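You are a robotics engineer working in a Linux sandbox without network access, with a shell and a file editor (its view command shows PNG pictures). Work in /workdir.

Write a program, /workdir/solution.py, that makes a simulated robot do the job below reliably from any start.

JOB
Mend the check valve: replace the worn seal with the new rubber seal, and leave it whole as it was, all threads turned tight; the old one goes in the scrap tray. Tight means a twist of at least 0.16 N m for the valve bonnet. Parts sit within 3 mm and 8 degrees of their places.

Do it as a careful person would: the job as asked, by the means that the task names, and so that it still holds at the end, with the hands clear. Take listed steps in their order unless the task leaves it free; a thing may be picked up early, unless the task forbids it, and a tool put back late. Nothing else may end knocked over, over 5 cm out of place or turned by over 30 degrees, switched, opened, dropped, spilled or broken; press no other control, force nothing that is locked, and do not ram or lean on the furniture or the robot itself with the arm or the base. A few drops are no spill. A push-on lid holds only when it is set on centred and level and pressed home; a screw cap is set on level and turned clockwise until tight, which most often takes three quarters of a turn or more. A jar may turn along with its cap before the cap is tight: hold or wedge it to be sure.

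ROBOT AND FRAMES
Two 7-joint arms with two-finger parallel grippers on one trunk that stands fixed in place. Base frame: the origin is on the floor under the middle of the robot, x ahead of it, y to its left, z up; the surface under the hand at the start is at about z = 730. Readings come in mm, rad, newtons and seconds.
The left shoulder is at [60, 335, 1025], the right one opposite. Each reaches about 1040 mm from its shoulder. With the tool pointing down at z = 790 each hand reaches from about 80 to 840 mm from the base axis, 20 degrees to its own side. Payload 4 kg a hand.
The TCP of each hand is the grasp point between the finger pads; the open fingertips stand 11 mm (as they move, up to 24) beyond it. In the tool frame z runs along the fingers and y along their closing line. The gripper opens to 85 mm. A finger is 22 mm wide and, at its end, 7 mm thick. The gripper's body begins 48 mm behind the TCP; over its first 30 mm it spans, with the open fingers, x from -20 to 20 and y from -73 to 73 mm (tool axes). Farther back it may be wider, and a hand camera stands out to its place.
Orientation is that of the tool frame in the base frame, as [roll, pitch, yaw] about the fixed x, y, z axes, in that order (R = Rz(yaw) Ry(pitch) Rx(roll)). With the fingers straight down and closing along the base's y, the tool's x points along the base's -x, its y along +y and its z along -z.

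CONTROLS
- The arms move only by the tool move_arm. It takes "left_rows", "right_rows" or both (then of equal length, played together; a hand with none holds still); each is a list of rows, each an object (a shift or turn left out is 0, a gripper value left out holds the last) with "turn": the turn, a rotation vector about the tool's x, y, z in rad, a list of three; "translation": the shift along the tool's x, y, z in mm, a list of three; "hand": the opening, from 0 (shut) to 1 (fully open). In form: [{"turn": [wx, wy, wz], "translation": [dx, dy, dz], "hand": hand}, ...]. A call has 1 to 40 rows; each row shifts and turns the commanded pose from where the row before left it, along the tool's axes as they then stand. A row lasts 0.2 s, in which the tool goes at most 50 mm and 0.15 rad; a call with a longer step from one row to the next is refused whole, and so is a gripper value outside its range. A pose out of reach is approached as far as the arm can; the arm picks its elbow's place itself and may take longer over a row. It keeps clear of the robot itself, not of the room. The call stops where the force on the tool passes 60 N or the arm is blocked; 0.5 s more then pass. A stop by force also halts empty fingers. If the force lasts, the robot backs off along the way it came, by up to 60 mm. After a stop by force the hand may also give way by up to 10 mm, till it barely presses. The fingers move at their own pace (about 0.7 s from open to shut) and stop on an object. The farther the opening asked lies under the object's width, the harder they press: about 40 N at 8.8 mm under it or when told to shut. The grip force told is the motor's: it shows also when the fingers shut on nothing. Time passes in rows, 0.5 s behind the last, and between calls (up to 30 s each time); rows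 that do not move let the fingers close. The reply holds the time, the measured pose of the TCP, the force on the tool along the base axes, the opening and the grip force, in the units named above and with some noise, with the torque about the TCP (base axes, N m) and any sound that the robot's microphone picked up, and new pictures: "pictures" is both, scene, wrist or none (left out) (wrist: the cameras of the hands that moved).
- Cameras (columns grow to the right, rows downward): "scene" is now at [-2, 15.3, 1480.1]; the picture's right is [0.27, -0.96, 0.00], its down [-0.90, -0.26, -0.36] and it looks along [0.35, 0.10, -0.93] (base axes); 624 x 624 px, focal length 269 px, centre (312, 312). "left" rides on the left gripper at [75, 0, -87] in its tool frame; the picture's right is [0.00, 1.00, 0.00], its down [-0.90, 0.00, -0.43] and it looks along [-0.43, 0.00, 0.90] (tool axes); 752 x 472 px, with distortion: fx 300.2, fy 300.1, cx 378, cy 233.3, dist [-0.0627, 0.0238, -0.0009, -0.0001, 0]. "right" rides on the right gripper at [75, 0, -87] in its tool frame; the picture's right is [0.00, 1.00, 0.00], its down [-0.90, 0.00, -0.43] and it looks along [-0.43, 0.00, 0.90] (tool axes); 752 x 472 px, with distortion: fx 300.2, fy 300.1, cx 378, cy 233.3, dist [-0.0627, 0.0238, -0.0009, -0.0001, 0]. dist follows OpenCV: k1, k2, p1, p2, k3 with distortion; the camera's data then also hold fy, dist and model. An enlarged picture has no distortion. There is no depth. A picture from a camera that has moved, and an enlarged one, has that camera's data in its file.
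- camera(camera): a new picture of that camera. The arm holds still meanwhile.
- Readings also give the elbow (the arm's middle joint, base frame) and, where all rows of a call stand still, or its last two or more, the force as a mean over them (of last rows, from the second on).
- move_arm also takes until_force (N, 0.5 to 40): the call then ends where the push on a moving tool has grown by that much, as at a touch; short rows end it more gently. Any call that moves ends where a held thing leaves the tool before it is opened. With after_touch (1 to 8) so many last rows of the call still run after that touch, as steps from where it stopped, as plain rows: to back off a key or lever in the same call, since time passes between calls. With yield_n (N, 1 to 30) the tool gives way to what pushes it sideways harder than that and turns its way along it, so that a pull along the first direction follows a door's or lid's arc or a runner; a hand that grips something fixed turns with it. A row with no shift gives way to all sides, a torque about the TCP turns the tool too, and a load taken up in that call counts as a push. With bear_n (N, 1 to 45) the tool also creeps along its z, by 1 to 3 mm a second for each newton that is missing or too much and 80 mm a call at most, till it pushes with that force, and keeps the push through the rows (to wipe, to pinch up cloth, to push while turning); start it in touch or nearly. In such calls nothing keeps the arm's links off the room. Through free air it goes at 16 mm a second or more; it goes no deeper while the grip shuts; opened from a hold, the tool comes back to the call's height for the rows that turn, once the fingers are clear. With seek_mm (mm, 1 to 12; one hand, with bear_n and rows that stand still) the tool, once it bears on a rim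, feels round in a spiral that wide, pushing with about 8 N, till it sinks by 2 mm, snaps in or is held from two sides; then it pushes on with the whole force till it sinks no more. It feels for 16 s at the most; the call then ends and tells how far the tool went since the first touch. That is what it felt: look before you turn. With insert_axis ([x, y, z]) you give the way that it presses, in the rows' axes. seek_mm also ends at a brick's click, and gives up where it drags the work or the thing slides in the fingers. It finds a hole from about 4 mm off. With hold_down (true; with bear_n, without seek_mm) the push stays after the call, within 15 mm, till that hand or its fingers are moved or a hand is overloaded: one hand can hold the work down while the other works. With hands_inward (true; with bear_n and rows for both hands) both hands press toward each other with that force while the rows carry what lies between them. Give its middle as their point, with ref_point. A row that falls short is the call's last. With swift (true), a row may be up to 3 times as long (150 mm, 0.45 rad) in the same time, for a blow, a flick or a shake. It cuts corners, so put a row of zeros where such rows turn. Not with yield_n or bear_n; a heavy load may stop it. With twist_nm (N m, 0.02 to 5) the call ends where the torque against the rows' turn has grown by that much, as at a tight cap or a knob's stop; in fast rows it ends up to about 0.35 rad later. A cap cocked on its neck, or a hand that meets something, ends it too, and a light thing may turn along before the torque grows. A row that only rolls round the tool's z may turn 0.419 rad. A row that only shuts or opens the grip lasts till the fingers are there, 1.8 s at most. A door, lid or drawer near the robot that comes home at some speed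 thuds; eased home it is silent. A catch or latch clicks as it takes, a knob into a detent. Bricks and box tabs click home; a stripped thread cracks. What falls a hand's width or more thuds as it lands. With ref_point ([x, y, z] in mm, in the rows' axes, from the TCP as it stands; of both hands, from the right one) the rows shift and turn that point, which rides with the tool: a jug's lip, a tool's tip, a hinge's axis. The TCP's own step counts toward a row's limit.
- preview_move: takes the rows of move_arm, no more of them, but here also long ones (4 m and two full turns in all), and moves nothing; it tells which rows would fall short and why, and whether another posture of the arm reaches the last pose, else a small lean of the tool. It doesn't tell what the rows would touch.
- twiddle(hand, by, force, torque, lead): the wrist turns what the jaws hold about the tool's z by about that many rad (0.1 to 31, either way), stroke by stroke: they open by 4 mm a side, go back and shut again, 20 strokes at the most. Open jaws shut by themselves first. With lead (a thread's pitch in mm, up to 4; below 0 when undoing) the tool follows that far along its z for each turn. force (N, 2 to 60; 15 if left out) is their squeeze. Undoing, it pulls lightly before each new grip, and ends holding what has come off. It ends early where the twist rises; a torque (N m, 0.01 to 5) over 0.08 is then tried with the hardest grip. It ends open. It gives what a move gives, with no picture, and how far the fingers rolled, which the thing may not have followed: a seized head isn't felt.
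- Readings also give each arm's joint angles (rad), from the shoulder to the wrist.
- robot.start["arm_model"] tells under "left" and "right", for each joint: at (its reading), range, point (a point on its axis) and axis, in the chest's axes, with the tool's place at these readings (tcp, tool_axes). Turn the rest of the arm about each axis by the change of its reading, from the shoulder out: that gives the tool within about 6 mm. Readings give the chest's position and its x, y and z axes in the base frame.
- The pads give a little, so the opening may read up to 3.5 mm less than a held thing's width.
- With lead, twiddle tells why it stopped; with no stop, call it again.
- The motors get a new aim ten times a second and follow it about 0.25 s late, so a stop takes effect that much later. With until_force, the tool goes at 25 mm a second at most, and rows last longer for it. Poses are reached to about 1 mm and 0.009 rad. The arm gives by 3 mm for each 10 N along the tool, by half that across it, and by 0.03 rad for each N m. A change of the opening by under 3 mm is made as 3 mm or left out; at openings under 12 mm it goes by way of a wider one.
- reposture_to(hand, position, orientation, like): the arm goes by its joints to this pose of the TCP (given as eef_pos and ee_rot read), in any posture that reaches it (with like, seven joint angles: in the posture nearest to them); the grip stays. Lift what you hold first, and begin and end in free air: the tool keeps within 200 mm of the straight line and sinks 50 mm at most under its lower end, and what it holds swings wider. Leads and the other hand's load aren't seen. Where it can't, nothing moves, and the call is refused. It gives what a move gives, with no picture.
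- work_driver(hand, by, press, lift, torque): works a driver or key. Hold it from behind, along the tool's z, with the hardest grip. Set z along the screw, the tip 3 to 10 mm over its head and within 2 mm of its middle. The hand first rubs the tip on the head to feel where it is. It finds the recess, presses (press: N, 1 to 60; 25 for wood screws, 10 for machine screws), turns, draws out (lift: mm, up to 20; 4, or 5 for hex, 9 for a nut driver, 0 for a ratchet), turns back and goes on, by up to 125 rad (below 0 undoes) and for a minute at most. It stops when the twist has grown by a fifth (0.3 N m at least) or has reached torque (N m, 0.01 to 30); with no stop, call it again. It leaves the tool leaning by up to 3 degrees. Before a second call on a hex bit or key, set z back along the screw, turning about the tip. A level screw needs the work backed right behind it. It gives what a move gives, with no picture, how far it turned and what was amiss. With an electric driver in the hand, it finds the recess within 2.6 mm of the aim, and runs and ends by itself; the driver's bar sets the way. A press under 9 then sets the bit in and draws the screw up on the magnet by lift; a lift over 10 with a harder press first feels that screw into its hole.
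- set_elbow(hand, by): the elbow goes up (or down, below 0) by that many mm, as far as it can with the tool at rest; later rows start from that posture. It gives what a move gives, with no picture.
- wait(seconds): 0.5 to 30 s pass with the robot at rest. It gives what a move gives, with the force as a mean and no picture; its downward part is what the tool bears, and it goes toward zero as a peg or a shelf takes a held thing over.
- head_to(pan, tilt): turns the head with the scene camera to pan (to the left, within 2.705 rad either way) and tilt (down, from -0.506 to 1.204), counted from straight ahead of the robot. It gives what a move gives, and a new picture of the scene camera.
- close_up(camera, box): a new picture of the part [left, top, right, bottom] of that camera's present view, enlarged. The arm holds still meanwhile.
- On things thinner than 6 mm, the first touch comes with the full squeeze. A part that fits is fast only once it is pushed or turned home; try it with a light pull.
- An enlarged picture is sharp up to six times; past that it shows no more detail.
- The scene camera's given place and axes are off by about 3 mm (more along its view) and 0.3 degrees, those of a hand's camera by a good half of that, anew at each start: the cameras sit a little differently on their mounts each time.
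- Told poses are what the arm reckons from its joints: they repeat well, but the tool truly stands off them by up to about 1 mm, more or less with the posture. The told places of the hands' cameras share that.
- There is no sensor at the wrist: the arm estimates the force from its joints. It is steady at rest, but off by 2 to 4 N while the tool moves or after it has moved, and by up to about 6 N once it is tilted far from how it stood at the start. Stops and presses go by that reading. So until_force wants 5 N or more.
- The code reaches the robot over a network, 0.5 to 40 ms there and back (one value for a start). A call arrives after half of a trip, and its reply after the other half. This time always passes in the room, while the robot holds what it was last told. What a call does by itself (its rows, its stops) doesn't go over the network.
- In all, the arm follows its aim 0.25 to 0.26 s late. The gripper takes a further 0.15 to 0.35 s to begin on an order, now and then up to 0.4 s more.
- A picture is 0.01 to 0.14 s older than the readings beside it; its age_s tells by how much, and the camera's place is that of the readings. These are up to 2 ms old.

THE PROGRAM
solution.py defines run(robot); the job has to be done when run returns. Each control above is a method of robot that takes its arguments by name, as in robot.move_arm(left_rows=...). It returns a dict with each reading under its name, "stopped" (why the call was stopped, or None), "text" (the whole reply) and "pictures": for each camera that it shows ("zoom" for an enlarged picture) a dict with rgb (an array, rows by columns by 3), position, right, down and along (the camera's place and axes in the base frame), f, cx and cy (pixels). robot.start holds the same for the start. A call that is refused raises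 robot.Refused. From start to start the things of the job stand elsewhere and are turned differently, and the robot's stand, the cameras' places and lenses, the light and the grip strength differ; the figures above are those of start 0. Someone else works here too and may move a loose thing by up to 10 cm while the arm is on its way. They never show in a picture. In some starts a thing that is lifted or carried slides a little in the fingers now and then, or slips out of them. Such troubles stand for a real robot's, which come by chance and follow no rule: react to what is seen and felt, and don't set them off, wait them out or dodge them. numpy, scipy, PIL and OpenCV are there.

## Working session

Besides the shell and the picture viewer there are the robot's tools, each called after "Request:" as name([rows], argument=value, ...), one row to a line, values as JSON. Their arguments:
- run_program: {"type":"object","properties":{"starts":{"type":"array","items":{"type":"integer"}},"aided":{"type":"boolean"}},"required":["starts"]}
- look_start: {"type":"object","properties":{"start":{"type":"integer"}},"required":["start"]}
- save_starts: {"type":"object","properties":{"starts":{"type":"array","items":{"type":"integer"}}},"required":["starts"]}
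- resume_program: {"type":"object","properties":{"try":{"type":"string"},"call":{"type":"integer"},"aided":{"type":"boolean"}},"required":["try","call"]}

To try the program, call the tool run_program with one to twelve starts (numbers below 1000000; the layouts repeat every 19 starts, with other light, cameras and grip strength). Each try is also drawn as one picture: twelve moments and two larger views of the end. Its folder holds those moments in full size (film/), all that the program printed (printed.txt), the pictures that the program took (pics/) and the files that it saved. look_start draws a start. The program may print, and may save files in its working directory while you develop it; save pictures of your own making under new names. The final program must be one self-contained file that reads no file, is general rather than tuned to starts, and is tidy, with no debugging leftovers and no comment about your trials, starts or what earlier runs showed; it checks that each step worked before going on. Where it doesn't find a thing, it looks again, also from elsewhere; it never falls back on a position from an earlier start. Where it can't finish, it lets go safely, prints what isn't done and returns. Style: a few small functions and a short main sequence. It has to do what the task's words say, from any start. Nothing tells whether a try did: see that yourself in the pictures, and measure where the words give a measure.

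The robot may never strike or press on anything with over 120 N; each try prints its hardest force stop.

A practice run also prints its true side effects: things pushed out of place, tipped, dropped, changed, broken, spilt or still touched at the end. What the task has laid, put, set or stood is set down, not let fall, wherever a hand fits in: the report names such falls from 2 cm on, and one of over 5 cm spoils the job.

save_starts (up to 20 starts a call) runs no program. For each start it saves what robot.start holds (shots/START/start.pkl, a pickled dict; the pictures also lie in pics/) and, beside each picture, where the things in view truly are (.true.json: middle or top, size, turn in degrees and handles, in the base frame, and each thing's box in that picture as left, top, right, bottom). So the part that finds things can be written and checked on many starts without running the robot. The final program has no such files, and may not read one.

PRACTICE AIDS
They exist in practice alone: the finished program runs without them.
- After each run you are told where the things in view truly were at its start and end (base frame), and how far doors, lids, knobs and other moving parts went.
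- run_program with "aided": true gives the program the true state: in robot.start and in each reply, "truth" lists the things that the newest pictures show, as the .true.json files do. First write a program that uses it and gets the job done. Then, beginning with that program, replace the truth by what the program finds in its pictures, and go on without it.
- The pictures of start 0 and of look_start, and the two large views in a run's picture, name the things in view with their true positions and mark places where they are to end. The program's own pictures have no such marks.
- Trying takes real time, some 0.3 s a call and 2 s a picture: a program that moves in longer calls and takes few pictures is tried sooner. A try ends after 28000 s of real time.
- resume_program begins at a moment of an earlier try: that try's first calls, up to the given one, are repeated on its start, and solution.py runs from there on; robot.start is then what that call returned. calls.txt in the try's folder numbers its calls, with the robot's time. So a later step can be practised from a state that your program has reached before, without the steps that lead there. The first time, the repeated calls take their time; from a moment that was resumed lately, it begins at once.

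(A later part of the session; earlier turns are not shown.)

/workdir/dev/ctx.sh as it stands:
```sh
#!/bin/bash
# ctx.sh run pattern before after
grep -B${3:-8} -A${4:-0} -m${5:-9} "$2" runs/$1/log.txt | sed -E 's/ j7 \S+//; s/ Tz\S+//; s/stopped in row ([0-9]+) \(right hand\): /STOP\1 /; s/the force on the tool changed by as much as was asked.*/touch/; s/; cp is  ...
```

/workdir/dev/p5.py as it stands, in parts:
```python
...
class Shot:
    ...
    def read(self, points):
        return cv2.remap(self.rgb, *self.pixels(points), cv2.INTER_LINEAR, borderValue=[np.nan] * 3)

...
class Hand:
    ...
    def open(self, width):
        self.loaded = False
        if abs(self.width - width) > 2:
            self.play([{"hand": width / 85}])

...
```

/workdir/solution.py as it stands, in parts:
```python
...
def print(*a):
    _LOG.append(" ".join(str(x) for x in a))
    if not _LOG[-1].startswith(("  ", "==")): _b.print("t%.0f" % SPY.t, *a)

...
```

Request:
run_program(starts=[200,103,101,109,3008,26,310,311,312,313,314,315], aided=true)

```text
start 200: the program ran to its end; ended at 291 s after 191 calls; force stops 0; side effects: none; picture: runs/033_start200/film.png
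truly, at the start (base frame, mm): rubber seal middle [447.0, -92.0, 734.0], turned 49.0 degrees; valve spring middle [460.0, 0.0, 830.0], turned -90.0 degrees; valve bonnet middle [460.0, 0.0, 827.0], turned -90.0 degrees; scrap top [450.0, 200.0, 734.0], turned -90.0 degrees; scrap tray middle [450.0, 200.0, 744.0], turned -90.0 degrees; check valve leaflet middle [694.0, 49.0, 863.0], turned -86.0 degrees; press lid middle [594.0, -316.0, 759.0], turned 4.0 degrees
truly, at the end (base frame, mm): rubber seal middle [461.0, 1.0, 802.0], turned 15.0 degrees; valve disc middle [459.0, 0.0, 816.0], turned -122.0 degrees; valve spring middle [459.0, 1.0, 830.0], turned -123.0 degrees; valve bonnet middle [460.0, 0.0, 827.0], turned 26.0 degrees; worn seal middle [451.0, 200.0, 738.0], turned -90.0 degrees; scrap top [450.0, 200.0, 734.0], turned -90.0 degrees; check valve leaflet middle [694.0, 49.0, 863.0], turned -86.0 degrees; scrap tray middle [450.0, 200.0, 744.0], turned -90.0 degrees
t291 The valve is mended.

start 103: the program ran to its end; ended at 312 s after 218 calls; force stops 0; side effects: none; picture: runs/033_start103/film.png
truly, at the start (base frame, mm): rubber seal middle [349.0, -222.0, 734.0], turned -135.0 degrees; valve spring middle [410.0, 50.0, 830.0], turned -90.0 degrees; valve bonnet middle [410.0, 50.0, 827.0], turned -90.0 degrees; scrap top [400.0, 250.0, 734.0], turned -90.0 degrees; scrap tray middle [400.0, 250.0, 744.0], turned -90.0 degrees; check valve leaflet middle [585.0, 79.0, 863.0], turned -86.0 degrees; press lid middle [544.0, -266.0, 759.0], turned 4.0 degrees
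truly, at the end (base frame, mm): rubber seal middle [410.0, 50.0, 802.0], turned -135.0 degrees; valve spring middle [410.0, 49.0, 830.0], turned -98.0 degrees; valve bonnet middle [410.0, 50.0, 827.0], turned 30.0 degrees; worn seal middle [403.0, 249.0, 738.0], turned -90.0 degrees; scrap top [401.0, 251.0, 734.0], turned -90.0 degrees; check valve leaflet middle [585.0, 79.0, 863.0], turned -86.0 degrees; press lid middle [544.0, -266.0, 759.0], turned 4.0 degrees
t176 Setback: the disc does not go down
t312 The valve is mended.

start 101: the program ran to its end; ended at 287 s after 193 calls; force stops 0; side effects: none; picture: runs/033_start101/film.png
truly, at the start (base frame, mm): rubber seal middle [508.0, 123.0, 734.0], turned 52.0 degrees; valve spring middle [560.0, 50.0, 830.0], turned -90.0 degrees; valve bonnet middle [560.0, 50.0, 827.0], turned -90.0 degrees; scrap top [550.0, 250.0, 734.0], turned -90.0 degrees; scrap tray middle [550.0, 250.0, 744.0], turned -90.0 degrees; check valve leaflet middle [772.0, 70.0, 863.0], turned -86.0 degrees
truly, at the end (base frame, mm): rubber seal middle [560.0, 50.0, 802.0], turned 135.0 degrees; valve disc middle [560.0, 50.0, 816.0], turned -90.0 degrees; valve spring middle [560.0, 50.0, 830.0], turned -90.0 degrees; valve bonnet middle [560.0, 50.0, 827.0], turned 27.0 degrees; worn seal middle [558.0, 252.0, 738.0], turned -88.0 degrees; scrap top [550.0, 248.0, 734.0], turned -90.0 degrees; check valve leaflet middle [772.0, 70.0, 863.0], turned -86.0 degrees
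t287 The valve is mended.

start 109: the program ran to its end; ended at 317 s after 178 calls; force stops 0; side effects: none; picture: runs/033_start109/film.png
truly, at the start (base frame, mm): rubber seal middle [386.0, -134.0, 734.0], turned 9.0 degrees; valve spring middle [460.0, 0.0, 830.0], turned -90.0 degrees; valve bonnet middle [460.0, 0.0, 827.0], turned -90.0 degrees; scrap top [450.0, 200.0, 734.0], turned -90.0 degrees; check valve leaflet middle [644.0, 75.0, 863.0], turned -92.0 degrees; scrap tray middle [450.0, 200.0, 744.0], turned -90.0 degrees; press lid middle [594.0, -316.0, 759.0], turned 4.0 degrees
truly, at the end (base frame, mm): rubber seal middle [460.0, 0.0, 802.0], turned 14.0 degrees; valve disc middle [459.0, 0.0, 816.0], turned -79.0 degrees; valve spring middle [458.0, 1.0, 830.0], turned -76.0 degrees; valve bonnet middle [460.0, 0.0, 827.0], turned 32.0 degrees; worn seal middle [453.0, 199.0, 738.0], turned -90.0 degrees; scrap top [450.0, 201.0, 734.0], turned -90.0 degrees; check valve leaflet middle [644.0, 75.0, 863.0], turned -92.0 degrees; scrap tray middle [450.0, 201.0, 744.0], turned -90.0 degrees
t316 The valve is mended.

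start 3008: the program ran to its end; ended at 288 s after 191 calls; force stops 0; side effects: none; picture: runs/033_start3008/film.png
truly, at the start (base frame, mm): rubber seal middle [509.0, 123.0, 734.0], turned 52.0 degrees; valve spring middle [560.0, 50.0, 830.0], turned -90.0 degrees; valve bonnet middle [560.0, 50.0, 827.0], turned -90.0 degrees; scrap top [550.0, 250.0, 734.0], turned -90.0 degrees; scrap tray middle [550.0, 250.0, 744.0], turned -90.0 degrees
truly, at the end (base frame, mm): rubber seal middle [561.0, 50.0, 802.0], turned 64.0 degrees; valve spring middle [560.0, 49.0, 830.0], turned -89.0 degrees; valve bonnet middle [560.0, 50.0, 827.0], turned 29.0 degrees; worn seal middle [558.0, 250.0, 738.0], turned -89.0 degrees; scrap top [549.0, 243.0, 734.0], turned -90.0 degrees; check valve leaflet middle [772.0, 70.0, 863.0], turned -86.0 degrees
t288 The valve is mended.

start 26: the program ran to its end; ended at 283 s after 191 calls; force stops 0; side effects: none; picture: runs/033_start26/film.png
truly, at the start (base frame, mm): rubber seal middle [389.0, -348.0, 734.0], turned -2.0 degrees; valve spring middle [410.0, -100.0, 830.0], turned -90.0 degrees; valve bonnet middle [410.0, -100.0, 827.0], turned -90.0 degrees; scrap top [400.0, 100.0, 734.0], turned -90.0 degrees; check valve leaflet middle [635.0, -47.0, 863.0], turned -87.0 degrees; scrap tray middle [400.0, 100.0, 744.0], turned -90.0 degrees; press lid middle [544.0, -416.0, 759.0], turned 4.0 degrees
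truly, at the end (base frame, mm): rubber seal middle [410.0, -100.0, 802.0], turned -2.0 degrees; valve disc middle [410.0, -100.0, 816.0], turned -90.0 degrees; valve spring middle [410.0, -100.0, 830.0], turned -90.0 degrees; valve bonnet middle [410.0, -100.0, 827.0], turned 31.0 degrees; worn seal middle [402.0, 100.0, 738.0], turned -90.0 degrees; scrap top [400.0, 100.0, 734.0], turned -90.0 degrees; check valve leaflet middle [635.0, -47.0, 863.0], turned -87.0 degrees; scrap tray middle [400.0, 100.0, 744.0], turned -90.0 degrees
t283 The valve is mended.

start 310: the program ran to its end; ended at 332 s after 193 calls; force stops 0; side effects: none; picture: runs/033_start310/film.png
truly, at the start (base frame, mm): rubber seal middle [508.0, 123.0, 734.0], turned 52.0 degrees; valve bonnet middle [560.0, 50.0, 827.0], turned -90.0 degrees; scrap top [550.0, 250.0, 734.0], turned -90.0 degrees; scrap tray middle [550.0, 250.0, 744.0], turned -90.0 degrees; check valve leaflet middle [772.0, 70.0, 863.0], turned -86.0 degrees; press lid middle [694.0, -266.0, 759.0], turned 4.0 degrees
truly, at the end (base frame, mm): rubber seal middle [561.0, 50.0, 802.0], turned 74.0 degrees; valve spring middle [561.0, 50.0, 830.0], turned -91.0 degrees; valve bonnet middle [560.0, 50.0, 827.0], turned 31.0 degrees; worn seal middle [557.0, 252.0, 738.0], turned -88.0 degrees; scrap top [550.0, 246.0, 734.0], turned -90.0 degrees; check valve leaflet middle [772.0, 70.0, 863.0], turned -86.0 degrees
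t141 Setback: the fingers are empty
t332 The valve is mended.

start 311: the program ran to its end; ended at 287 s after 191 calls; force stops 0; side effects: none; picture: runs/033_start311/film.png
truly, at the start (base frame, mm): rubber seal middle [389.0, -348.0, 734.0], turned -2.0 degrees; valve spring middle [410.0, -100.0, 830.0], turned -90.0 degrees; valve bonnet middle [410.0, -100.0, 827.0], turned -90.0 degrees; scrap top [400.0, 100.0, 734.0], turned -90.0 degrees; check valve leaflet middle [635.0, -47.0, 863.0], turned -87.0 degrees; press lid middle [544.0, -416.0, 759.0], turned 4.0 degrees; scrap tray middle [400.0, 100.0, 744.0], turned -90.0 degrees; hinge pin middle [510.0, -565.0, 737.0], turned 104.0 degrees
truly, at the end (base frame, mm): rubber seal middle [410.0, -100.0, 802.0], turned -2.0 degrees; valve disc middle [410.0, -99.0, 816.0], turned -103.0 degrees; valve spring middle [410.0, -99.0, 830.0], turned -103.0 degrees; valve bonnet middle [410.0, -100.0, 827.0], turned 27.0 degrees; worn seal middle [402.0, 100.0, 738.0], turned -84.0 degrees; scrap top [400.0, 100.0, 734.0], turned -90.0 degrees; check valve leaflet middle [635.0, -47.0, 863.0], turned -87.0 degrees; scrap tray middle [400.0, 100.0, 744.0], turned -90.0 degrees
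t287 The valve is mended.

start 312: the program ran to its end; ended at 293 s after 205 calls; force stops 0; side effects: none; picture: runs/033_start312/film.png
truly, at the start (base frame, mm): rubber seal middle [349.0, -222.0, 734.0], turned -135.0 degrees; valve spring middle [410.0, 50.0, 830.0], turned -90.0 degrees; valve bonnet middle [410.0, 50.0, 827.0], turned -90.0 degrees; scrap top [400.0, 250.0, 734.0], turned -90.0 degrees; scrap tray middle [400.0, 250.0, 744.0], turned -90.0 degrees; check valve leaflet middle [585.0, 79.0, 863.0], turned -86.0 degrees; press lid middle [544.0, -266.0, 759.0], turned 4.0 degrees
truly, at the end (base frame, mm): rubber seal middle [410.0, 50.0, 802.0], turned -135.0 degrees; valve disc middle [410.0, 50.0, 816.0], turned -78.0 degrees; valve spring middle [410.0, 49.0, 830.0], turned -78.0 degrees; valve bonnet middle [410.0, 50.0, 827.0], turned 37.0 degrees; worn seal middle [402.0, 250.0, 738.0], turned -90.0 degrees; scrap top [400.0, 250.0, 734.0], turned -90.0 degrees; check valve leaflet middle [585.0, 79.0, 863.0], turned -86.0 degrees; press lid middle [544.0, -266.0, 759.0], turned 4.0 degrees
t138 Setback: the fingers are empty
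t293 The valve is mended.

start 313: the program ran to its end; ended at 287 s after 191 calls; force stops 0; side effects: none; picture: runs/033_start313/film.png
truly, at the start (base frame, mm): rubber seal middle [428.0, 92.0, 734.0], turned 108.0 degrees; valve spring middle [410.0, 0.0, 830.0], turned -90.0 degrees; valve bonnet middle [410.0, 0.0, 827.0], turned -90.0 degrees; scrap top [400.0, 200.0, 734.0], turned -90.0 degrees; check valve leaflet middle [609.0, 31.0, 863.0], turned -86.0 degrees; scrap tray middle [400.0, 200.0, 744.0], turned -90.0 degrees; press lid middle [544.0, -316.0, 759.0], turned 4.0 degrees
truly, at the end (base frame, mm): rubber seal middle [411.0, 0.0, 802.0], turned 165.0 degrees; valve disc middle [410.0, 0.0, 816.0], turned -90.0 degrees; valve spring middle [410.0, 0.0, 830.0], turned -90.0 degrees; valve bonnet middle [410.0, 0.0, 827.0], turned 31.0 degrees; worn seal middle [403.0, 199.0, 738.0], turned -90.0 degrees; scrap top [400.0, 200.0, 734.0], turned -90.0 degrees; check valve leaflet middle [609.0, 31.0, 863.0], turned -86.0 degrees; scrap tray middle [400.0, 200.0, 744.0], turned -90.0 degrees
t287 The valve is mended.

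start 314: the program ran to its end; ended at 295 s after 206 calls; force stops 0; side effects: none; picture: runs/033_start314/film.png
truly, at the start (base frame, mm): rubber seal middle [447.0, -93.0, 734.0], turned 49.0 degrees; valve spring middle [460.0, 0.0, 830.0], turned -90.0 degrees; valve bonnet middle [460.0, 0.0, 827.0], turned -90.0 degrees; scrap top [450.0, 200.0, 734.0], turned -90.0 degrees; press lid middle [594.0, -316.0, 759.0], turned 4.0 degrees; check valve leaflet middle [694.0, 49.0, 863.0], turned -86.0 degrees; hinge pin middle [560.0, -465.0, 737.0], turned 103.0 degrees; scrap tray middle [450.0, 200.0, 744.0], turned -90.0 degrees; hinge pin middle [560.0, -520.0, 737.0], turned 103.0 degrees
truly, at the end (base frame, mm): rubber seal middle [461.0, 0.0, 802.0], turned 45.0 degrees; valve disc middle [459.0, 0.0, 816.0], turned -124.0 degrees; valve spring middle [459.0, 0.0, 830.0], turned -123.0 degrees; valve bonnet middle [460.0, 0.0, 827.0], turned 32.0 degrees; worn seal middle [452.0, 198.0, 738.0], turned -90.0 degrees; scrap top [450.0, 201.0, 734.0], turned -90.0 degrees; check valve leaflet middle [694.0, 49.0, 863.0], turned -86.0 degrees; scrap tray middle [450.0, 201.0, 744.0], turned -90.0 degrees
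t140 Setback: the fingers are empty
t295 The valve is mended.

start 315: the program ran to its end; ended at 283 s after 191 calls; force stops 0; side effects: none; picture: runs/033_start315/film.png
truly, at the start (base frame, mm): rubber seal middle [497.0, -85.0, 734.0], turned -58.0 degrees; valve spring middle [460.0, 50.0, 830.0], turned -90.0 degrees; valve bonnet middle [460.0, 50.0, 827.0], turned -90.0 degrees; scrap top [450.0, 250.0, 734.0], turned -90.0 degrees; scrap tray middle [450.0, 250.0, 744.0], turned -90.0 degrees; press lid middle [594.0, -266.0, 759.0], turned 4.0 degrees; check valve leaflet middle [679.0, 115.0, 863.0], turned -83.0 degrees
truly, at the end (base frame, mm): rubber seal middle [460.0, 50.0, 802.0], turned -58.0 degrees; valve disc middle [459.0, 50.0, 816.0], turned -78.0 degrees; valve spring middle [459.0, 50.0, 830.0], turned -77.0 degrees; valve bonnet middle [460.0, 50.0, 827.0], turned 27.0 degrees; worn seal middle [452.0, 252.0, 738.0], turned -90.0 degrees; scrap top [450.0, 250.0, 734.0], turned -90.0 degrees; check valve leaflet middle [679.0, 115.0, 863.0], turned -83.0 degrees; press lid middle [594.0, -266.0, 759.0], turned 4.0 degrees
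t283 The valve is mended.
```

```bash
cd /workdir && cp dev/p5.py solution.py && python3 - <<'E'
import re,glob
for f in sorted(glob.glob('runs/033*/log.txt')):
    L=open(f).read().split('\n')
    idx=[i for i,l in enumerate(L) if 'twiddle' in l]
    b=[k for k in range(idx[-1]) if 'bear_n' in L[k]]
    yaw=lambda ls:[float(re.search(r'yaw (\S+)',l)[1]) for l in ls if '~ valve bonnet' in l]
    y0=yaw(L[:b[-1]]); y1=yaw(L)
    g=re.search(r'w\S+/(\S+)',L[b[-1]])[1]
    print(f.split('/')[1], 'short %.0f'%((y1[-1]-y0[-1]+180)%360-180),'grip',g, [re.search(r'fingers rolled: (\S+)',L[i])[1]+('*' if 'asked for' in L[i] else '') for i in idx], 'crack' in ' '.join(L))
E
dev/ctx.sh 033_start103 "does not go down" 62 0 | grep -v "close_up\|camera" | grep -A40 "== move disc fit" | cut -c1-150 | head -44
```

```text
033_start101 short 0 grip 43.6 ['2.094*', '0.035*'] False
033_start103 short -2 grip 21.3 ['2.182*', '0.367*'] False
033_start109 short 0 grip 30.6 ['6.004', '6.004', '3.246*', '0.0*'] False
033_start200 short -1 grip 19.9 ['2.251*', '0.017*'] False
033_start26 short 1 grip 43.9 ['2.094*', '0.017*'] False
033_start3008 short 0 grip 41.6 ['2.199*', '0.017*'] False
033_start310 short 0 grip 40.7 ['6.004', '6.004', '3.875*', '0.017*'] False
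033_start311 short 0 grip 39.9 ['2.199*', '0.0*'] False
033_start312 short 9 grip 28.4 ['2.077*', '0.035*'] False
033_start313 short 4 grip 33.6 ['2.129*', '0.122*'] False
033_start314 short 4 grip 41.9 ['2.077*', '0.017*'] False
033_start315 short 0 grip 23.7 ['2.356*', '0.017*'] False
== move disc fit
  [116] mv  t148.9 p[409.9, 50.7, 912.2] yaw0.00 F[1.0, -0.3, 1.0] w52.1/0.1 
  [117] mv  t150.2 p[324.3, -36.1, 912.9] yaw-0.00 F[-0.6, 2.1, 0.2] w52.1/0.1 
      > fit disc guess [324.0 -36.1 730.3] -> [324.3 -35.6 730.7] q0.85 col1.00
  [119] mv  t151.0 p[324.2, -36.2, 912.3] yaw-0.00 F[-0.8, 1.6, 0.0] w52.1/0.1 
  [121] mv  t151.8 p[324.3, -36.0, 912.6] yaw-0.00 F[-0.8, 2.0, 0.2] w52.1/0.0 
  [122] mv  t153.1 p[323.5, -35.1, 806.2] yaw-0.00 F[-1.1, 1.6, 0.6] w52.1/0.0 
      > fit disc guess [324.3 -35.6 730.7] -> [324.2 -35.9 730.7] q0.77 col0.97
  [124] mv  t153.8 p[324.7, -36.2, 806.4] yaw-0.00 F[-1.2, 1.6, 0.8] w52.1/0.1 
  [125] mv {'until_force': 12} t156.6 p[324.2, -36.1, 754.5] yaw-0.00 F[-1.1, 1.6, -0.1] w52.1/0.1 
  [126] mv  t157.7 p[324.2, -36.1, 754.6] yaw-0.00 F[-1.0, 1.5, -0.1] w38.1/18.5 
        ~ valve spring [324.0, -37.0, 753.0] yaw -90.0 tilt 0 [739.0, 767.0] rel [-0.2 -0.9 -1.6]
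  [127] mv  t159.2 p[324.0, -36.2, 877.8] yaw-0.00 F[-0.1, 2.5, -1.6] w38.1/18.9 
        ~ valve disc [324.0, -36.0, 862.0] yaw -90.0 tilt 0 [853.0, 871.0] rel [  0.    0.2 -15.8]
        ~ valve spring [324.0, -37.0, 876.0] yaw -90.0 tilt 0 [862.0, 890.0] rel [ 0.  -0.8 -1.8]
  [128] mv  t160.7 p[410.4, 50.8, 876.4] yaw-0.00 F[-0.7, -0.1, -1.7] w38.1/19.2 
        ~ valve disc [411.0, 51.0, 860.0] yaw -90.0 tilt 1 [851.0, 870.0] rel [  0.6   0.2 -16.4]
        ~ valve spring [410.0, 50.0, 874.0] yaw -90.0 tilt 1 [860.0, 888.0] rel [-0.4 -0.8 -2.4]
  [129] mv {'until_force': 10} t161.6 p[411.2, 50.4, 868.4] yaw-0.00 F[-0.7, 0.6, -0.4] w38.1/18.8 
        ~ valve disc [411.0, 50.0, 852.0] yaw -90.0 tilt 0 [843.0, 862.0] rel [ -0.2  -0.4 -16.4]
        ~ valve spring [411.0, 49.0, 866.0] yaw -90.0 tilt 0 [852.0, 881.0] rel [-0.2 -1.4 -2.4]
      > fit disc guess [411.2 50.4 843.9] -> [411.4 50.0 842.0] q0.70 col0.97
  [131] mv  t162.4 p[410.2, 51.4, 868.6] yaw-0.00 F[-0.8, 0.2, -0.7] w38.1/19.1 
        ~ valve disc [410.0, 51.0, 853.0] yaw -90.0 tilt 0 [843.0, 862.0] rel [ -0.2  -0.4 -15.6]
        ~ valve spring [410.0, 50.0, 867.0] yaw -90.0 tilt 0 [853.0, 881.0] rel [-0.2 -1.4 -1.6]
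  [132] mv {'until_force': 10} t164.2 p[410.0, 51.3, 856.2] yaw-0.00 F[-1.4, 1.3, -1.6] w38.1/18.9 STOP6 touch
        ~ valve disc [410.0, 51.0, 840.0] yaw -90.0 tilt 0 [831.0, 849.0] rel [  0.   -0.3 -16.2]
        ~ valve spring [410.0, 50.0, 854.0] yaw -90.0 tilt 0 [840.0, 868.0] rel [ 0.  -1.3 -2.2]
  [133] mv  t165.1 p[410.2, 51.1, 876.0] yaw0.00 F[-0.1, 0.5, -2.6] w38.1/19.2 
        ~ valve disc [411.0, 51.0, 860.0] yaw -90.0 tilt 0 [851.0, 869.0] rel [  0.8  -0.1 -16. ]
        ~ valve spring [410.0, 50.0, 874.0] yaw -90.0 tilt 0 [860.0, 888.0] rel [-0.2 -1.1 -2. ]
  [134] mv  t166.2 p[340.5, 49.8, 876.4] yaw0.00 F[-1.7, 0.3, -2.0] w38.1/19.1 
        ~ valve disc [341.0, 50.0, 861.0] yaw -90.0 tilt 0 [852.0, 870.0] rel [  0.5   0.2 -15.4]
        ~ valve spring [341.0, 49.0, 875.0] yaw -90.0 tilt 0 [861.0, 889.0] rel [ 0.5 -0.8 -1.4]
  [136] mv  t167.0 p[340.9, 49.8, 876.1] yaw-0.00 F[-1.7, 0.3, -2.0] w38.1/19.0 
        ~ valve disc [341.0, 50.0, 860.0] yaw -90.0 tilt 0 [851.0, 870.0] rel [  0.1   0.2 -16.1]
        ~ valve spring [341.0, 49.0, 874.0] yaw -90.0 tilt 0 [860.0, 889.0] rel [ 0.1 -0.8 -2.1]
  [137] mv  t168.3 p[322.5, -36.2, 875.7] yaw-0.00 F[0.3, 2.4, -1.1] w38.1/18.7 
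        ~ valve disc [323.0, -36.0, 860.0] yaw -90.0 tilt 0 [851.0, 869.0] rel [  0.5   0.2 -15.7]
        ~ valve spring [323.0, -37.0, 874.0] yaw -90.0 tilt 0 [860.0, 888.0] rel [ 0.5 -0.8 -1.7]
  [138] mv  t169.8 p[321.2, -35.9, 785.2] yaw-0.00 F[-0.3, 0.5, -1.2] w37.4/18.3 
```

```bash
cd /workdir && cmp solution.py dev/p5.py && grep -n -i "truth\|open(\"\|spy\|start [0-9]\|trial run\|debug" solution.py; awk 'length>120' solution.py; python3 -m pyflakes solution.py 2>&1 | head
```

```text
python3.13: No module named pyflakes
```

Request:
run_program(starts=[4000,4001,4002,4003,4004,4005,4006,4007,4008,4009,4010,4011])

```text
start 4000: the program ran to its end; ended at 285 s after 191 calls; force stops 0; side effects: none; picture: runs/034_start4000/film.png
truly, at the start (base frame, mm): rubber seal middle [447.0, -92.0, 734.0], turned 49.0 degrees; valve spring middle [460.0, 0.0, 830.0], turned -90.0 degrees; valve bonnet middle [460.0, 0.0, 827.0], turned -90.0 degrees; scrap top [450.0, 200.0, 734.0], turned -90.0 degrees; scrap tray middle [450.0, 200.0, 744.0], turned -90.0 degrees; check valve leaflet middle [694.0, 49.0, 863.0], turned -86.0 degrees; press lid middle [594.0, -316.0, 759.0], turned 4.0 degrees
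truly, at the end (base frame, mm): rubber seal middle [461.0, 0.0, 802.0], turned 15.0 degrees; valve spring middle [460.0, 0.0, 830.0], turned -123.0 degrees; valve bonnet middle [460.0, 0.0, 827.0], turned 27.0 degrees; worn seal middle [453.0, 199.0, 738.0], turned -90.0 degrees; scrap top [450.0, 201.0, 734.0], turned -90.0 degrees; check valve leaflet middle [694.0, 49.0, 863.0], turned -86.0 degrees; scrap tray middle [450.0, 201.0, 744.0], turned -90.0 degrees
The valve is mended.

start 4001: the program ran to its end; ended at 283 s after 191 calls; force stops 0; side effects: none; picture: runs/034_start4001/film.png
truly, at the start (base frame, mm): rubber seal middle [497.0, -85.0, 734.0], turned -58.0 degrees; valve spring middle [460.0, 50.0, 830.0], turned -90.0 degrees; valve bonnet middle [460.0, 50.0, 827.0], turned -90.0 degrees; scrap top [450.0, 250.0, 734.0], turned -90.0 degrees; scrap tray middle [450.0, 250.0, 744.0], turned -90.0 degrees; press lid middle [594.0, -266.0, 759.0], turned 4.0 degrees; check valve leaflet middle [679.0, 115.0, 863.0], turned -83.0 degrees; hinge pin middle [560.0, -415.0, 737.0], turned 103.0 degrees
truly, at the end (base frame, mm): rubber seal middle [460.0, 50.0, 802.0], turned -93.0 degrees; valve spring middle [460.0, 51.0, 830.0], turned -91.0 degrees; valve bonnet middle [460.0, 50.0, 827.0], turned 30.0 degrees; worn seal middle [454.0, 251.0, 738.0], turned -89.0 degrees; scrap top [450.0, 250.0, 734.0], turned -90.0 degrees; check valve leaflet middle [679.0, 115.0, 863.0], turned -83.0 degrees; press lid middle [594.0, -266.0, 759.0], turned 4.0 degrees
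The valve is mended.

start 4002: the program ran to its end; ended at 297 s after 187 calls; force stops 0; side effects: none; picture: runs/034_start4002/film.png
truly, at the start (base frame, mm): rubber seal middle [453.0, -190.0, 734.0], turned 77.0 degrees; valve spring middle [460.0, -50.0, 830.0], turned -90.0 degrees; valve bonnet middle [460.0, -50.0, 827.0], turned -90.0 degrees; scrap top [450.0, 150.0, 734.0], turned -90.0 degrees; scrap tray middle [450.0, 150.0, 744.0], turned -90.0 degrees; check valve leaflet middle [647.0, -7.0, 863.0], turned -80.0 degrees; press lid middle [594.0, -366.0, 759.0], turned 4.0 degrees
truly, at the end (base frame, mm): rubber seal middle [460.0, -49.0, 802.0], turned 75.0 degrees; valve disc middle [460.0, -49.0, 816.0], turned -78.0 degrees; valve spring middle [460.0, -49.0, 830.0], turned -78.0 degrees; valve bonnet middle [460.0, -50.0, 827.0], turned 26.0 degrees; worn seal middle [452.0, 150.0, 738.0], turned -90.0 degrees; scrap top [450.0, 150.0, 734.0], turned -90.0 degrees; check valve leaflet middle [647.0, -7.0, 863.0], turned -80.0 degrees; scrap tray middle [450.0, 150.0, 744.0], turned -90.0 degrees
The valve is mended.

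start 4003: the program ran to its end; ended at 307 s after 206 calls; force stops 0; side effects: none; picture: runs/034_start4003/film.png
truly, at the start (base frame, mm): rubber seal middle [449.0, -56.0, 734.0], turned -129.0 degrees; valve spring middle [510.0, 0.0, 830.0], turned -90.0 degrees; valve bonnet middle [510.0, 0.0, 827.0], turned -90.0 degrees; scrap top [500.0, 200.0, 734.0], turned -90.0 degrees; scrap tray middle [500.0, 200.0, 744.0], turned -90.0 degrees; check valve leaflet middle [680.0, 39.0, 863.0], turned -87.0 degrees; press lid middle [644.0, -316.0, 759.0], turned 4.0 degrees
truly, at the end (base frame, mm): rubber seal middle [510.0, 0.0, 802.0], turned 169.0 degrees; valve disc middle [510.0, 0.0, 816.0], turned -92.0 degrees; valve spring middle [511.0, 0.0, 830.0], turned -91.0 degrees; valve bonnet middle [510.0, 0.0, 827.0], turned 34.0 degrees; worn seal middle [502.0, 200.0, 738.0], turned -92.0 degrees; scrap top [500.0, 200.0, 734.0], turned -90.0 degrees; check valve leaflet middle [680.0, 39.0, 863.0], turned -87.0 degrees; scrap tray middle [500.0, 200.0, 744.0], turned -90.0 degrees
Setback: the fingers are empty
The valve is mended.

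start 4004: the program ran to its end; ended at 275 s after 191 calls; force stops 0; side effects: none; picture: runs/034_start4004/film.png
truly, at the start (base frame, mm): rubber seal middle [386.0, -134.0, 734.0], turned 10.0 degrees; valve spring middle [460.0, 0.0, 830.0], turned -90.0 degrees; valve bonnet middle [460.0, 0.0, 827.0], turned -90.0 degrees; scrap top [450.0, 200.0, 734.0], turned -90.0 degrees; check valve leaflet middle [644.0, 75.0, 863.0], turned -92.0 degrees; scrap tray middle [450.0, 200.0, 744.0], turned -90.0 degrees; press lid middle [594.0, -316.0, 759.0], turned 4.0 degrees
truly, at the end (base frame, mm): rubber seal middle [461.0, 1.0, 802.0], turned 17.0 degrees; valve spring middle [460.0, 1.0, 830.0], turned -124.0 degrees; valve bonnet middle [460.0, 0.0, 827.0], turned 26.0 degrees; worn seal middle [452.0, 200.0, 738.0], turned -90.0 degrees; scrap top [450.0, 200.0, 734.0], turned -90.0 degrees; check valve leaflet middle [644.0, 75.0, 863.0], turned -92.0 degrees; scrap tray middle [450.0, 200.0, 744.0], turned -90.0 degrees
The valve is mended.

start 4005: the program ran to its end; ended at 320 s after 218 calls; force stops 0; side effects: none; picture: runs/034_start4005/film.png
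truly, at the start (base frame, mm): rubber seal middle [440.0, -114.0, 734.0], turned 116.0 degrees; valve spring middle [510.0, 50.0, 830.0], turned -90.0 degrees; valve bonnet middle [510.0, 50.0, 827.0], turned -90.0 degrees; scrap top [500.0, 250.0, 734.0], turned -90.0 degrees; scrap tray middle [500.0, 250.0, 744.0], turned -90.0 degrees; check valve leaflet middle [691.0, 69.0, 863.0], turned -86.0 degrees; press lid middle [644.0, -266.0, 759.0], turned 4.0 degrees
truly, at the end (base frame, mm): rubber seal middle [510.0, 51.0, 802.0], turned 136.0 degrees; valve disc middle [510.0, 51.0, 816.0], turned -67.0 degrees; valve spring middle [510.0, 51.0, 830.0], turned -67.0 degrees; valve bonnet middle [510.0, 50.0, 827.0], turned 36.0 degrees; worn seal middle [504.0, 252.0, 738.0], turned -90.0 degrees; scrap top [500.0, 250.0, 734.0], turned -90.0 degrees; check valve leaflet middle [691.0, 69.0, 863.0], turned -86.0 degrees
Setback: the disc does not go down
The valve is mended.

start 4006: the program ran to its end; ended at 287 s after 191 calls; force stops 0; side effects: none; picture: runs/034_start4006/film.png
truly, at the start (base frame, mm): rubber seal middle [340.0, -300.0, 734.0], turned 36.0 degrees; valve spring middle [460.0, -100.0, 830.0], turned -90.0 degrees; valve bonnet middle [460.0, -100.0, 827.0], turned -90.0 degrees; scrap top [450.0, 100.0, 734.0], turned -90.0 degrees; check valve leaflet middle [636.0, -31.0, 863.0], turned -93.0 degrees; scrap tray middle [450.0, 100.0, 744.0], turned -90.0 degrees; press lid middle [594.0, -416.0, 759.0], turned 4.0 degrees; hinge pin middle [560.0, -565.0, 737.0], turned 104.0 degrees
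truly, at the end (base frame, mm): rubber seal middle [461.0, -100.0, 802.0], turned 24.0 degrees; valve spring middle [460.0, -101.0, 830.0], turned -90.0 degrees; valve bonnet middle [460.0, -100.0, 827.0], turned 26.0 degrees; worn seal middle [452.0, 100.0, 738.0], turned -90.0 degrees; scrap top [450.0, 100.0, 734.0], turned -90.0 degrees; check valve leaflet middle [636.0, -31.0, 863.0], turned -93.0 degrees; scrap tray middle [450.0, 100.0, 744.0], turned -90.0 degrees
The valve is mended.

start 4007: the program ran to its end; ended at 320 s after 177 calls; force stops 0; side effects: none; picture: runs/034_start4007/film.png
truly, at the start (base frame, mm): rubber seal middle [401.0, -21.0, 734.0], turned 13.0 degrees; valve spring middle [410.0, 100.0, 830.0], turned -90.0 degrees; valve bonnet middle [410.0, 100.0, 827.0], turned -90.0 degrees; scrap top [400.0, 300.0, 734.0], turned -90.0 degrees; scrap tray middle [400.0, 300.0, 744.0], turned -90.0 degrees; check valve leaflet middle [604.0, 141.0, 863.0], turned -83.0 degrees; press lid middle [544.0, -216.0, 759.0], turned 4.0 degrees
truly, at the end (base frame, mm): rubber seal middle [410.0, 101.0, 802.0], turned -13.0 degrees; valve spring middle [410.0, 100.0, 830.0], turned -112.0 degrees; valve bonnet middle [410.0, 100.0, 827.0], turned 29.0 degrees; worn seal middle [404.0, 303.0, 738.0], turned -90.0 degrees; scrap top [400.0, 300.0, 734.0], turned -90.0 degrees; check valve leaflet middle [604.0, 141.0, 863.0], turned -83.0 degrees; press lid middle [544.0, -216.0, 759.0], turned 4.0 degrees
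The valve is mended.

start 4008: the program ran to its end; ended at 284 s after 191 calls; force stops 0; side effects: none; picture: runs/034_start4008/film.png
truly, at the start (base frame, mm): rubber seal middle [472.0, -253.0, 734.0], turned 140.0 degrees; valve spring middle [510.0, -50.0, 830.0], turned -90.0 degrees; valve bonnet middle [510.0, -50.0, 827.0], turned -90.0 degrees; scrap top [500.0, 150.0, 734.0], turned -90.0 degrees; scrap tray middle [500.0, 150.0, 744.0], turned -90.0 degrees; check valve leaflet middle [758.0, -28.0, 863.0], turned -90.0 degrees
truly, at the end (base frame, mm): rubber seal middle [510.0, -50.0, 802.0], turned 152.0 degrees; valve spring middle [510.0, -50.0, 830.0], turned -75.0 degrees; valve bonnet middle [510.0, -50.0, 827.0], turned 29.0 degrees; worn seal middle [502.0, 150.0, 738.0], turned -90.0 degrees; scrap top [500.0, 151.0, 734.0], turned -90.0 degrees; scrap tray middle [500.0, 151.0, 744.0], turned -90.0 degrees; check valve leaflet middle [758.0, -28.0, 863.0], turned -90.0 degrees
The valve is mended.

start 4009: the program ran to its end; ended at 285 s after 191 calls; force stops 0; side effects: none; picture: runs/034_start4009/film.png
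truly, at the start (base frame, mm): rubber seal middle [379.0, -45.0, 734.0], turned 57.0 degrees; valve spring middle [410.0, 50.0, 830.0], turned -90.0 degrees; valve bonnet middle [410.0, 50.0, 827.0], turned -90.0 degrees; scrap top [400.0, 250.0, 734.0], turned -90.0 degrees; check valve leaflet middle [597.0, 119.0, 863.0], turned -86.0 degrees; scrap tray middle [400.0, 250.0, 744.0], turned -90.0 degrees; press lid middle [544.0, -266.0, 759.0], turned 4.0 degrees
truly, at the end (base frame, mm): rubber seal middle [411.0, 50.0, 802.0], turned 112.0 degrees; valve disc middle [409.0, 50.0, 816.0], turned -67.0 degrees; valve spring middle [409.0, 49.0, 830.0], turned -68.0 degrees; valve bonnet middle [410.0, 50.0, 827.0], turned 29.0 degrees; worn seal middle [403.0, 251.0, 738.0], turned -90.0 degrees; scrap top [400.0, 251.0, 734.0], turned -90.0 degrees; check valve leaflet middle [597.0, 119.0, 863.0], turned -86.0 degrees; press lid middle [544.0, -266.0, 759.0], turned 4.0 degrees
The valve is mended.

start 4010: the program ran to its end; ended at 289 s after 191 calls; force stops 0; side effects: none; picture: runs/034_start4010/film.png
truly, at the start (base frame, mm): rubber seal middle [345.0, -73.0, 734.0], turned -133.0 degrees; valve spring middle [460.0, -50.0, 830.0], turned -90.0 degrees; valve bonnet middle [460.0, -50.0, 827.0], turned -90.0 degrees; scrap top [450.0, 150.0, 734.0], turned -90.0 degrees; check valve leaflet middle [623.0, -16.0, 863.0], turned -91.0 degrees; scrap tray middle [450.0, 150.0, 744.0], turned -90.0 degrees; press lid middle [594.0, -366.0, 759.0], turned 4.0 degrees
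truly, at the end (base frame, mm): rubber seal middle [460.0, -50.0, 802.0], turned -87.0 degrees; valve disc middle [460.0, -49.0, 816.0], turned -90.0 degrees; valve spring middle [460.0, -49.0, 830.0], turned -90.0 degrees; valve bonnet middle [460.0, -50.0, 827.0], turned 28.0 degrees; worn seal middle [452.0, 149.0, 738.0], turned -90.0 degrees; scrap top [450.0, 150.0, 734.0], turned -90.0 degrees; check valve leaflet middle [623.0, -16.0, 863.0], turned -91.0 degrees; scrap tray middle [450.0, 150.0, 744.0], turned -90.0 degrees
The valve is mended.

start 4011: the program ran to its end; ended at 282 s after 191 calls; force stops 0; side effects: none; picture: runs/034_start4011/film.png
truly, at the start (base frame, mm): rubber seal middle [412.0, -141.0, 734.0], turned -168.0 degrees; valve spring middle [410.0, 0.0, 830.0], turned -90.0 degrees; valve bonnet middle [410.0, 0.0, 827.0], turned -90.0 degrees; scrap top [400.0, 200.0, 734.0], turned -90.0 degrees; scrap tray middle [400.0, 200.0, 744.0], turned -90.0 degrees; check valve leaflet middle [632.0, 82.0, 863.0], turned -89.0 degrees; press lid middle [544.0, -316.0, 759.0], turned 4.0 degrees
truly, at the end (base frame, mm): rubber seal middle [410.0, 1.0, 802.0], turned -165.0 degrees; valve disc middle [409.0, 0.0, 816.0], turned -67.0 degrees; valve spring middle [409.0, 1.0, 830.0], turned -69.0 degrees; valve bonnet middle [410.0, 0.0, 827.0], turned 38.0 degrees; worn seal middle [402.0, 200.0, 738.0], turned -90.0 degrees; scrap top [400.0, 201.0, 734.0], turned -90.0 degrees; check valve leaflet middle [632.0, 82.0, 863.0], turned -89.0 degrees; scrap tray middle [400.0, 201.0, 744.0], turned -90.0 degrees; press lid middle [544.0, -316.0, 759.0], turned 4.0 degrees
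The valve is mended.
```

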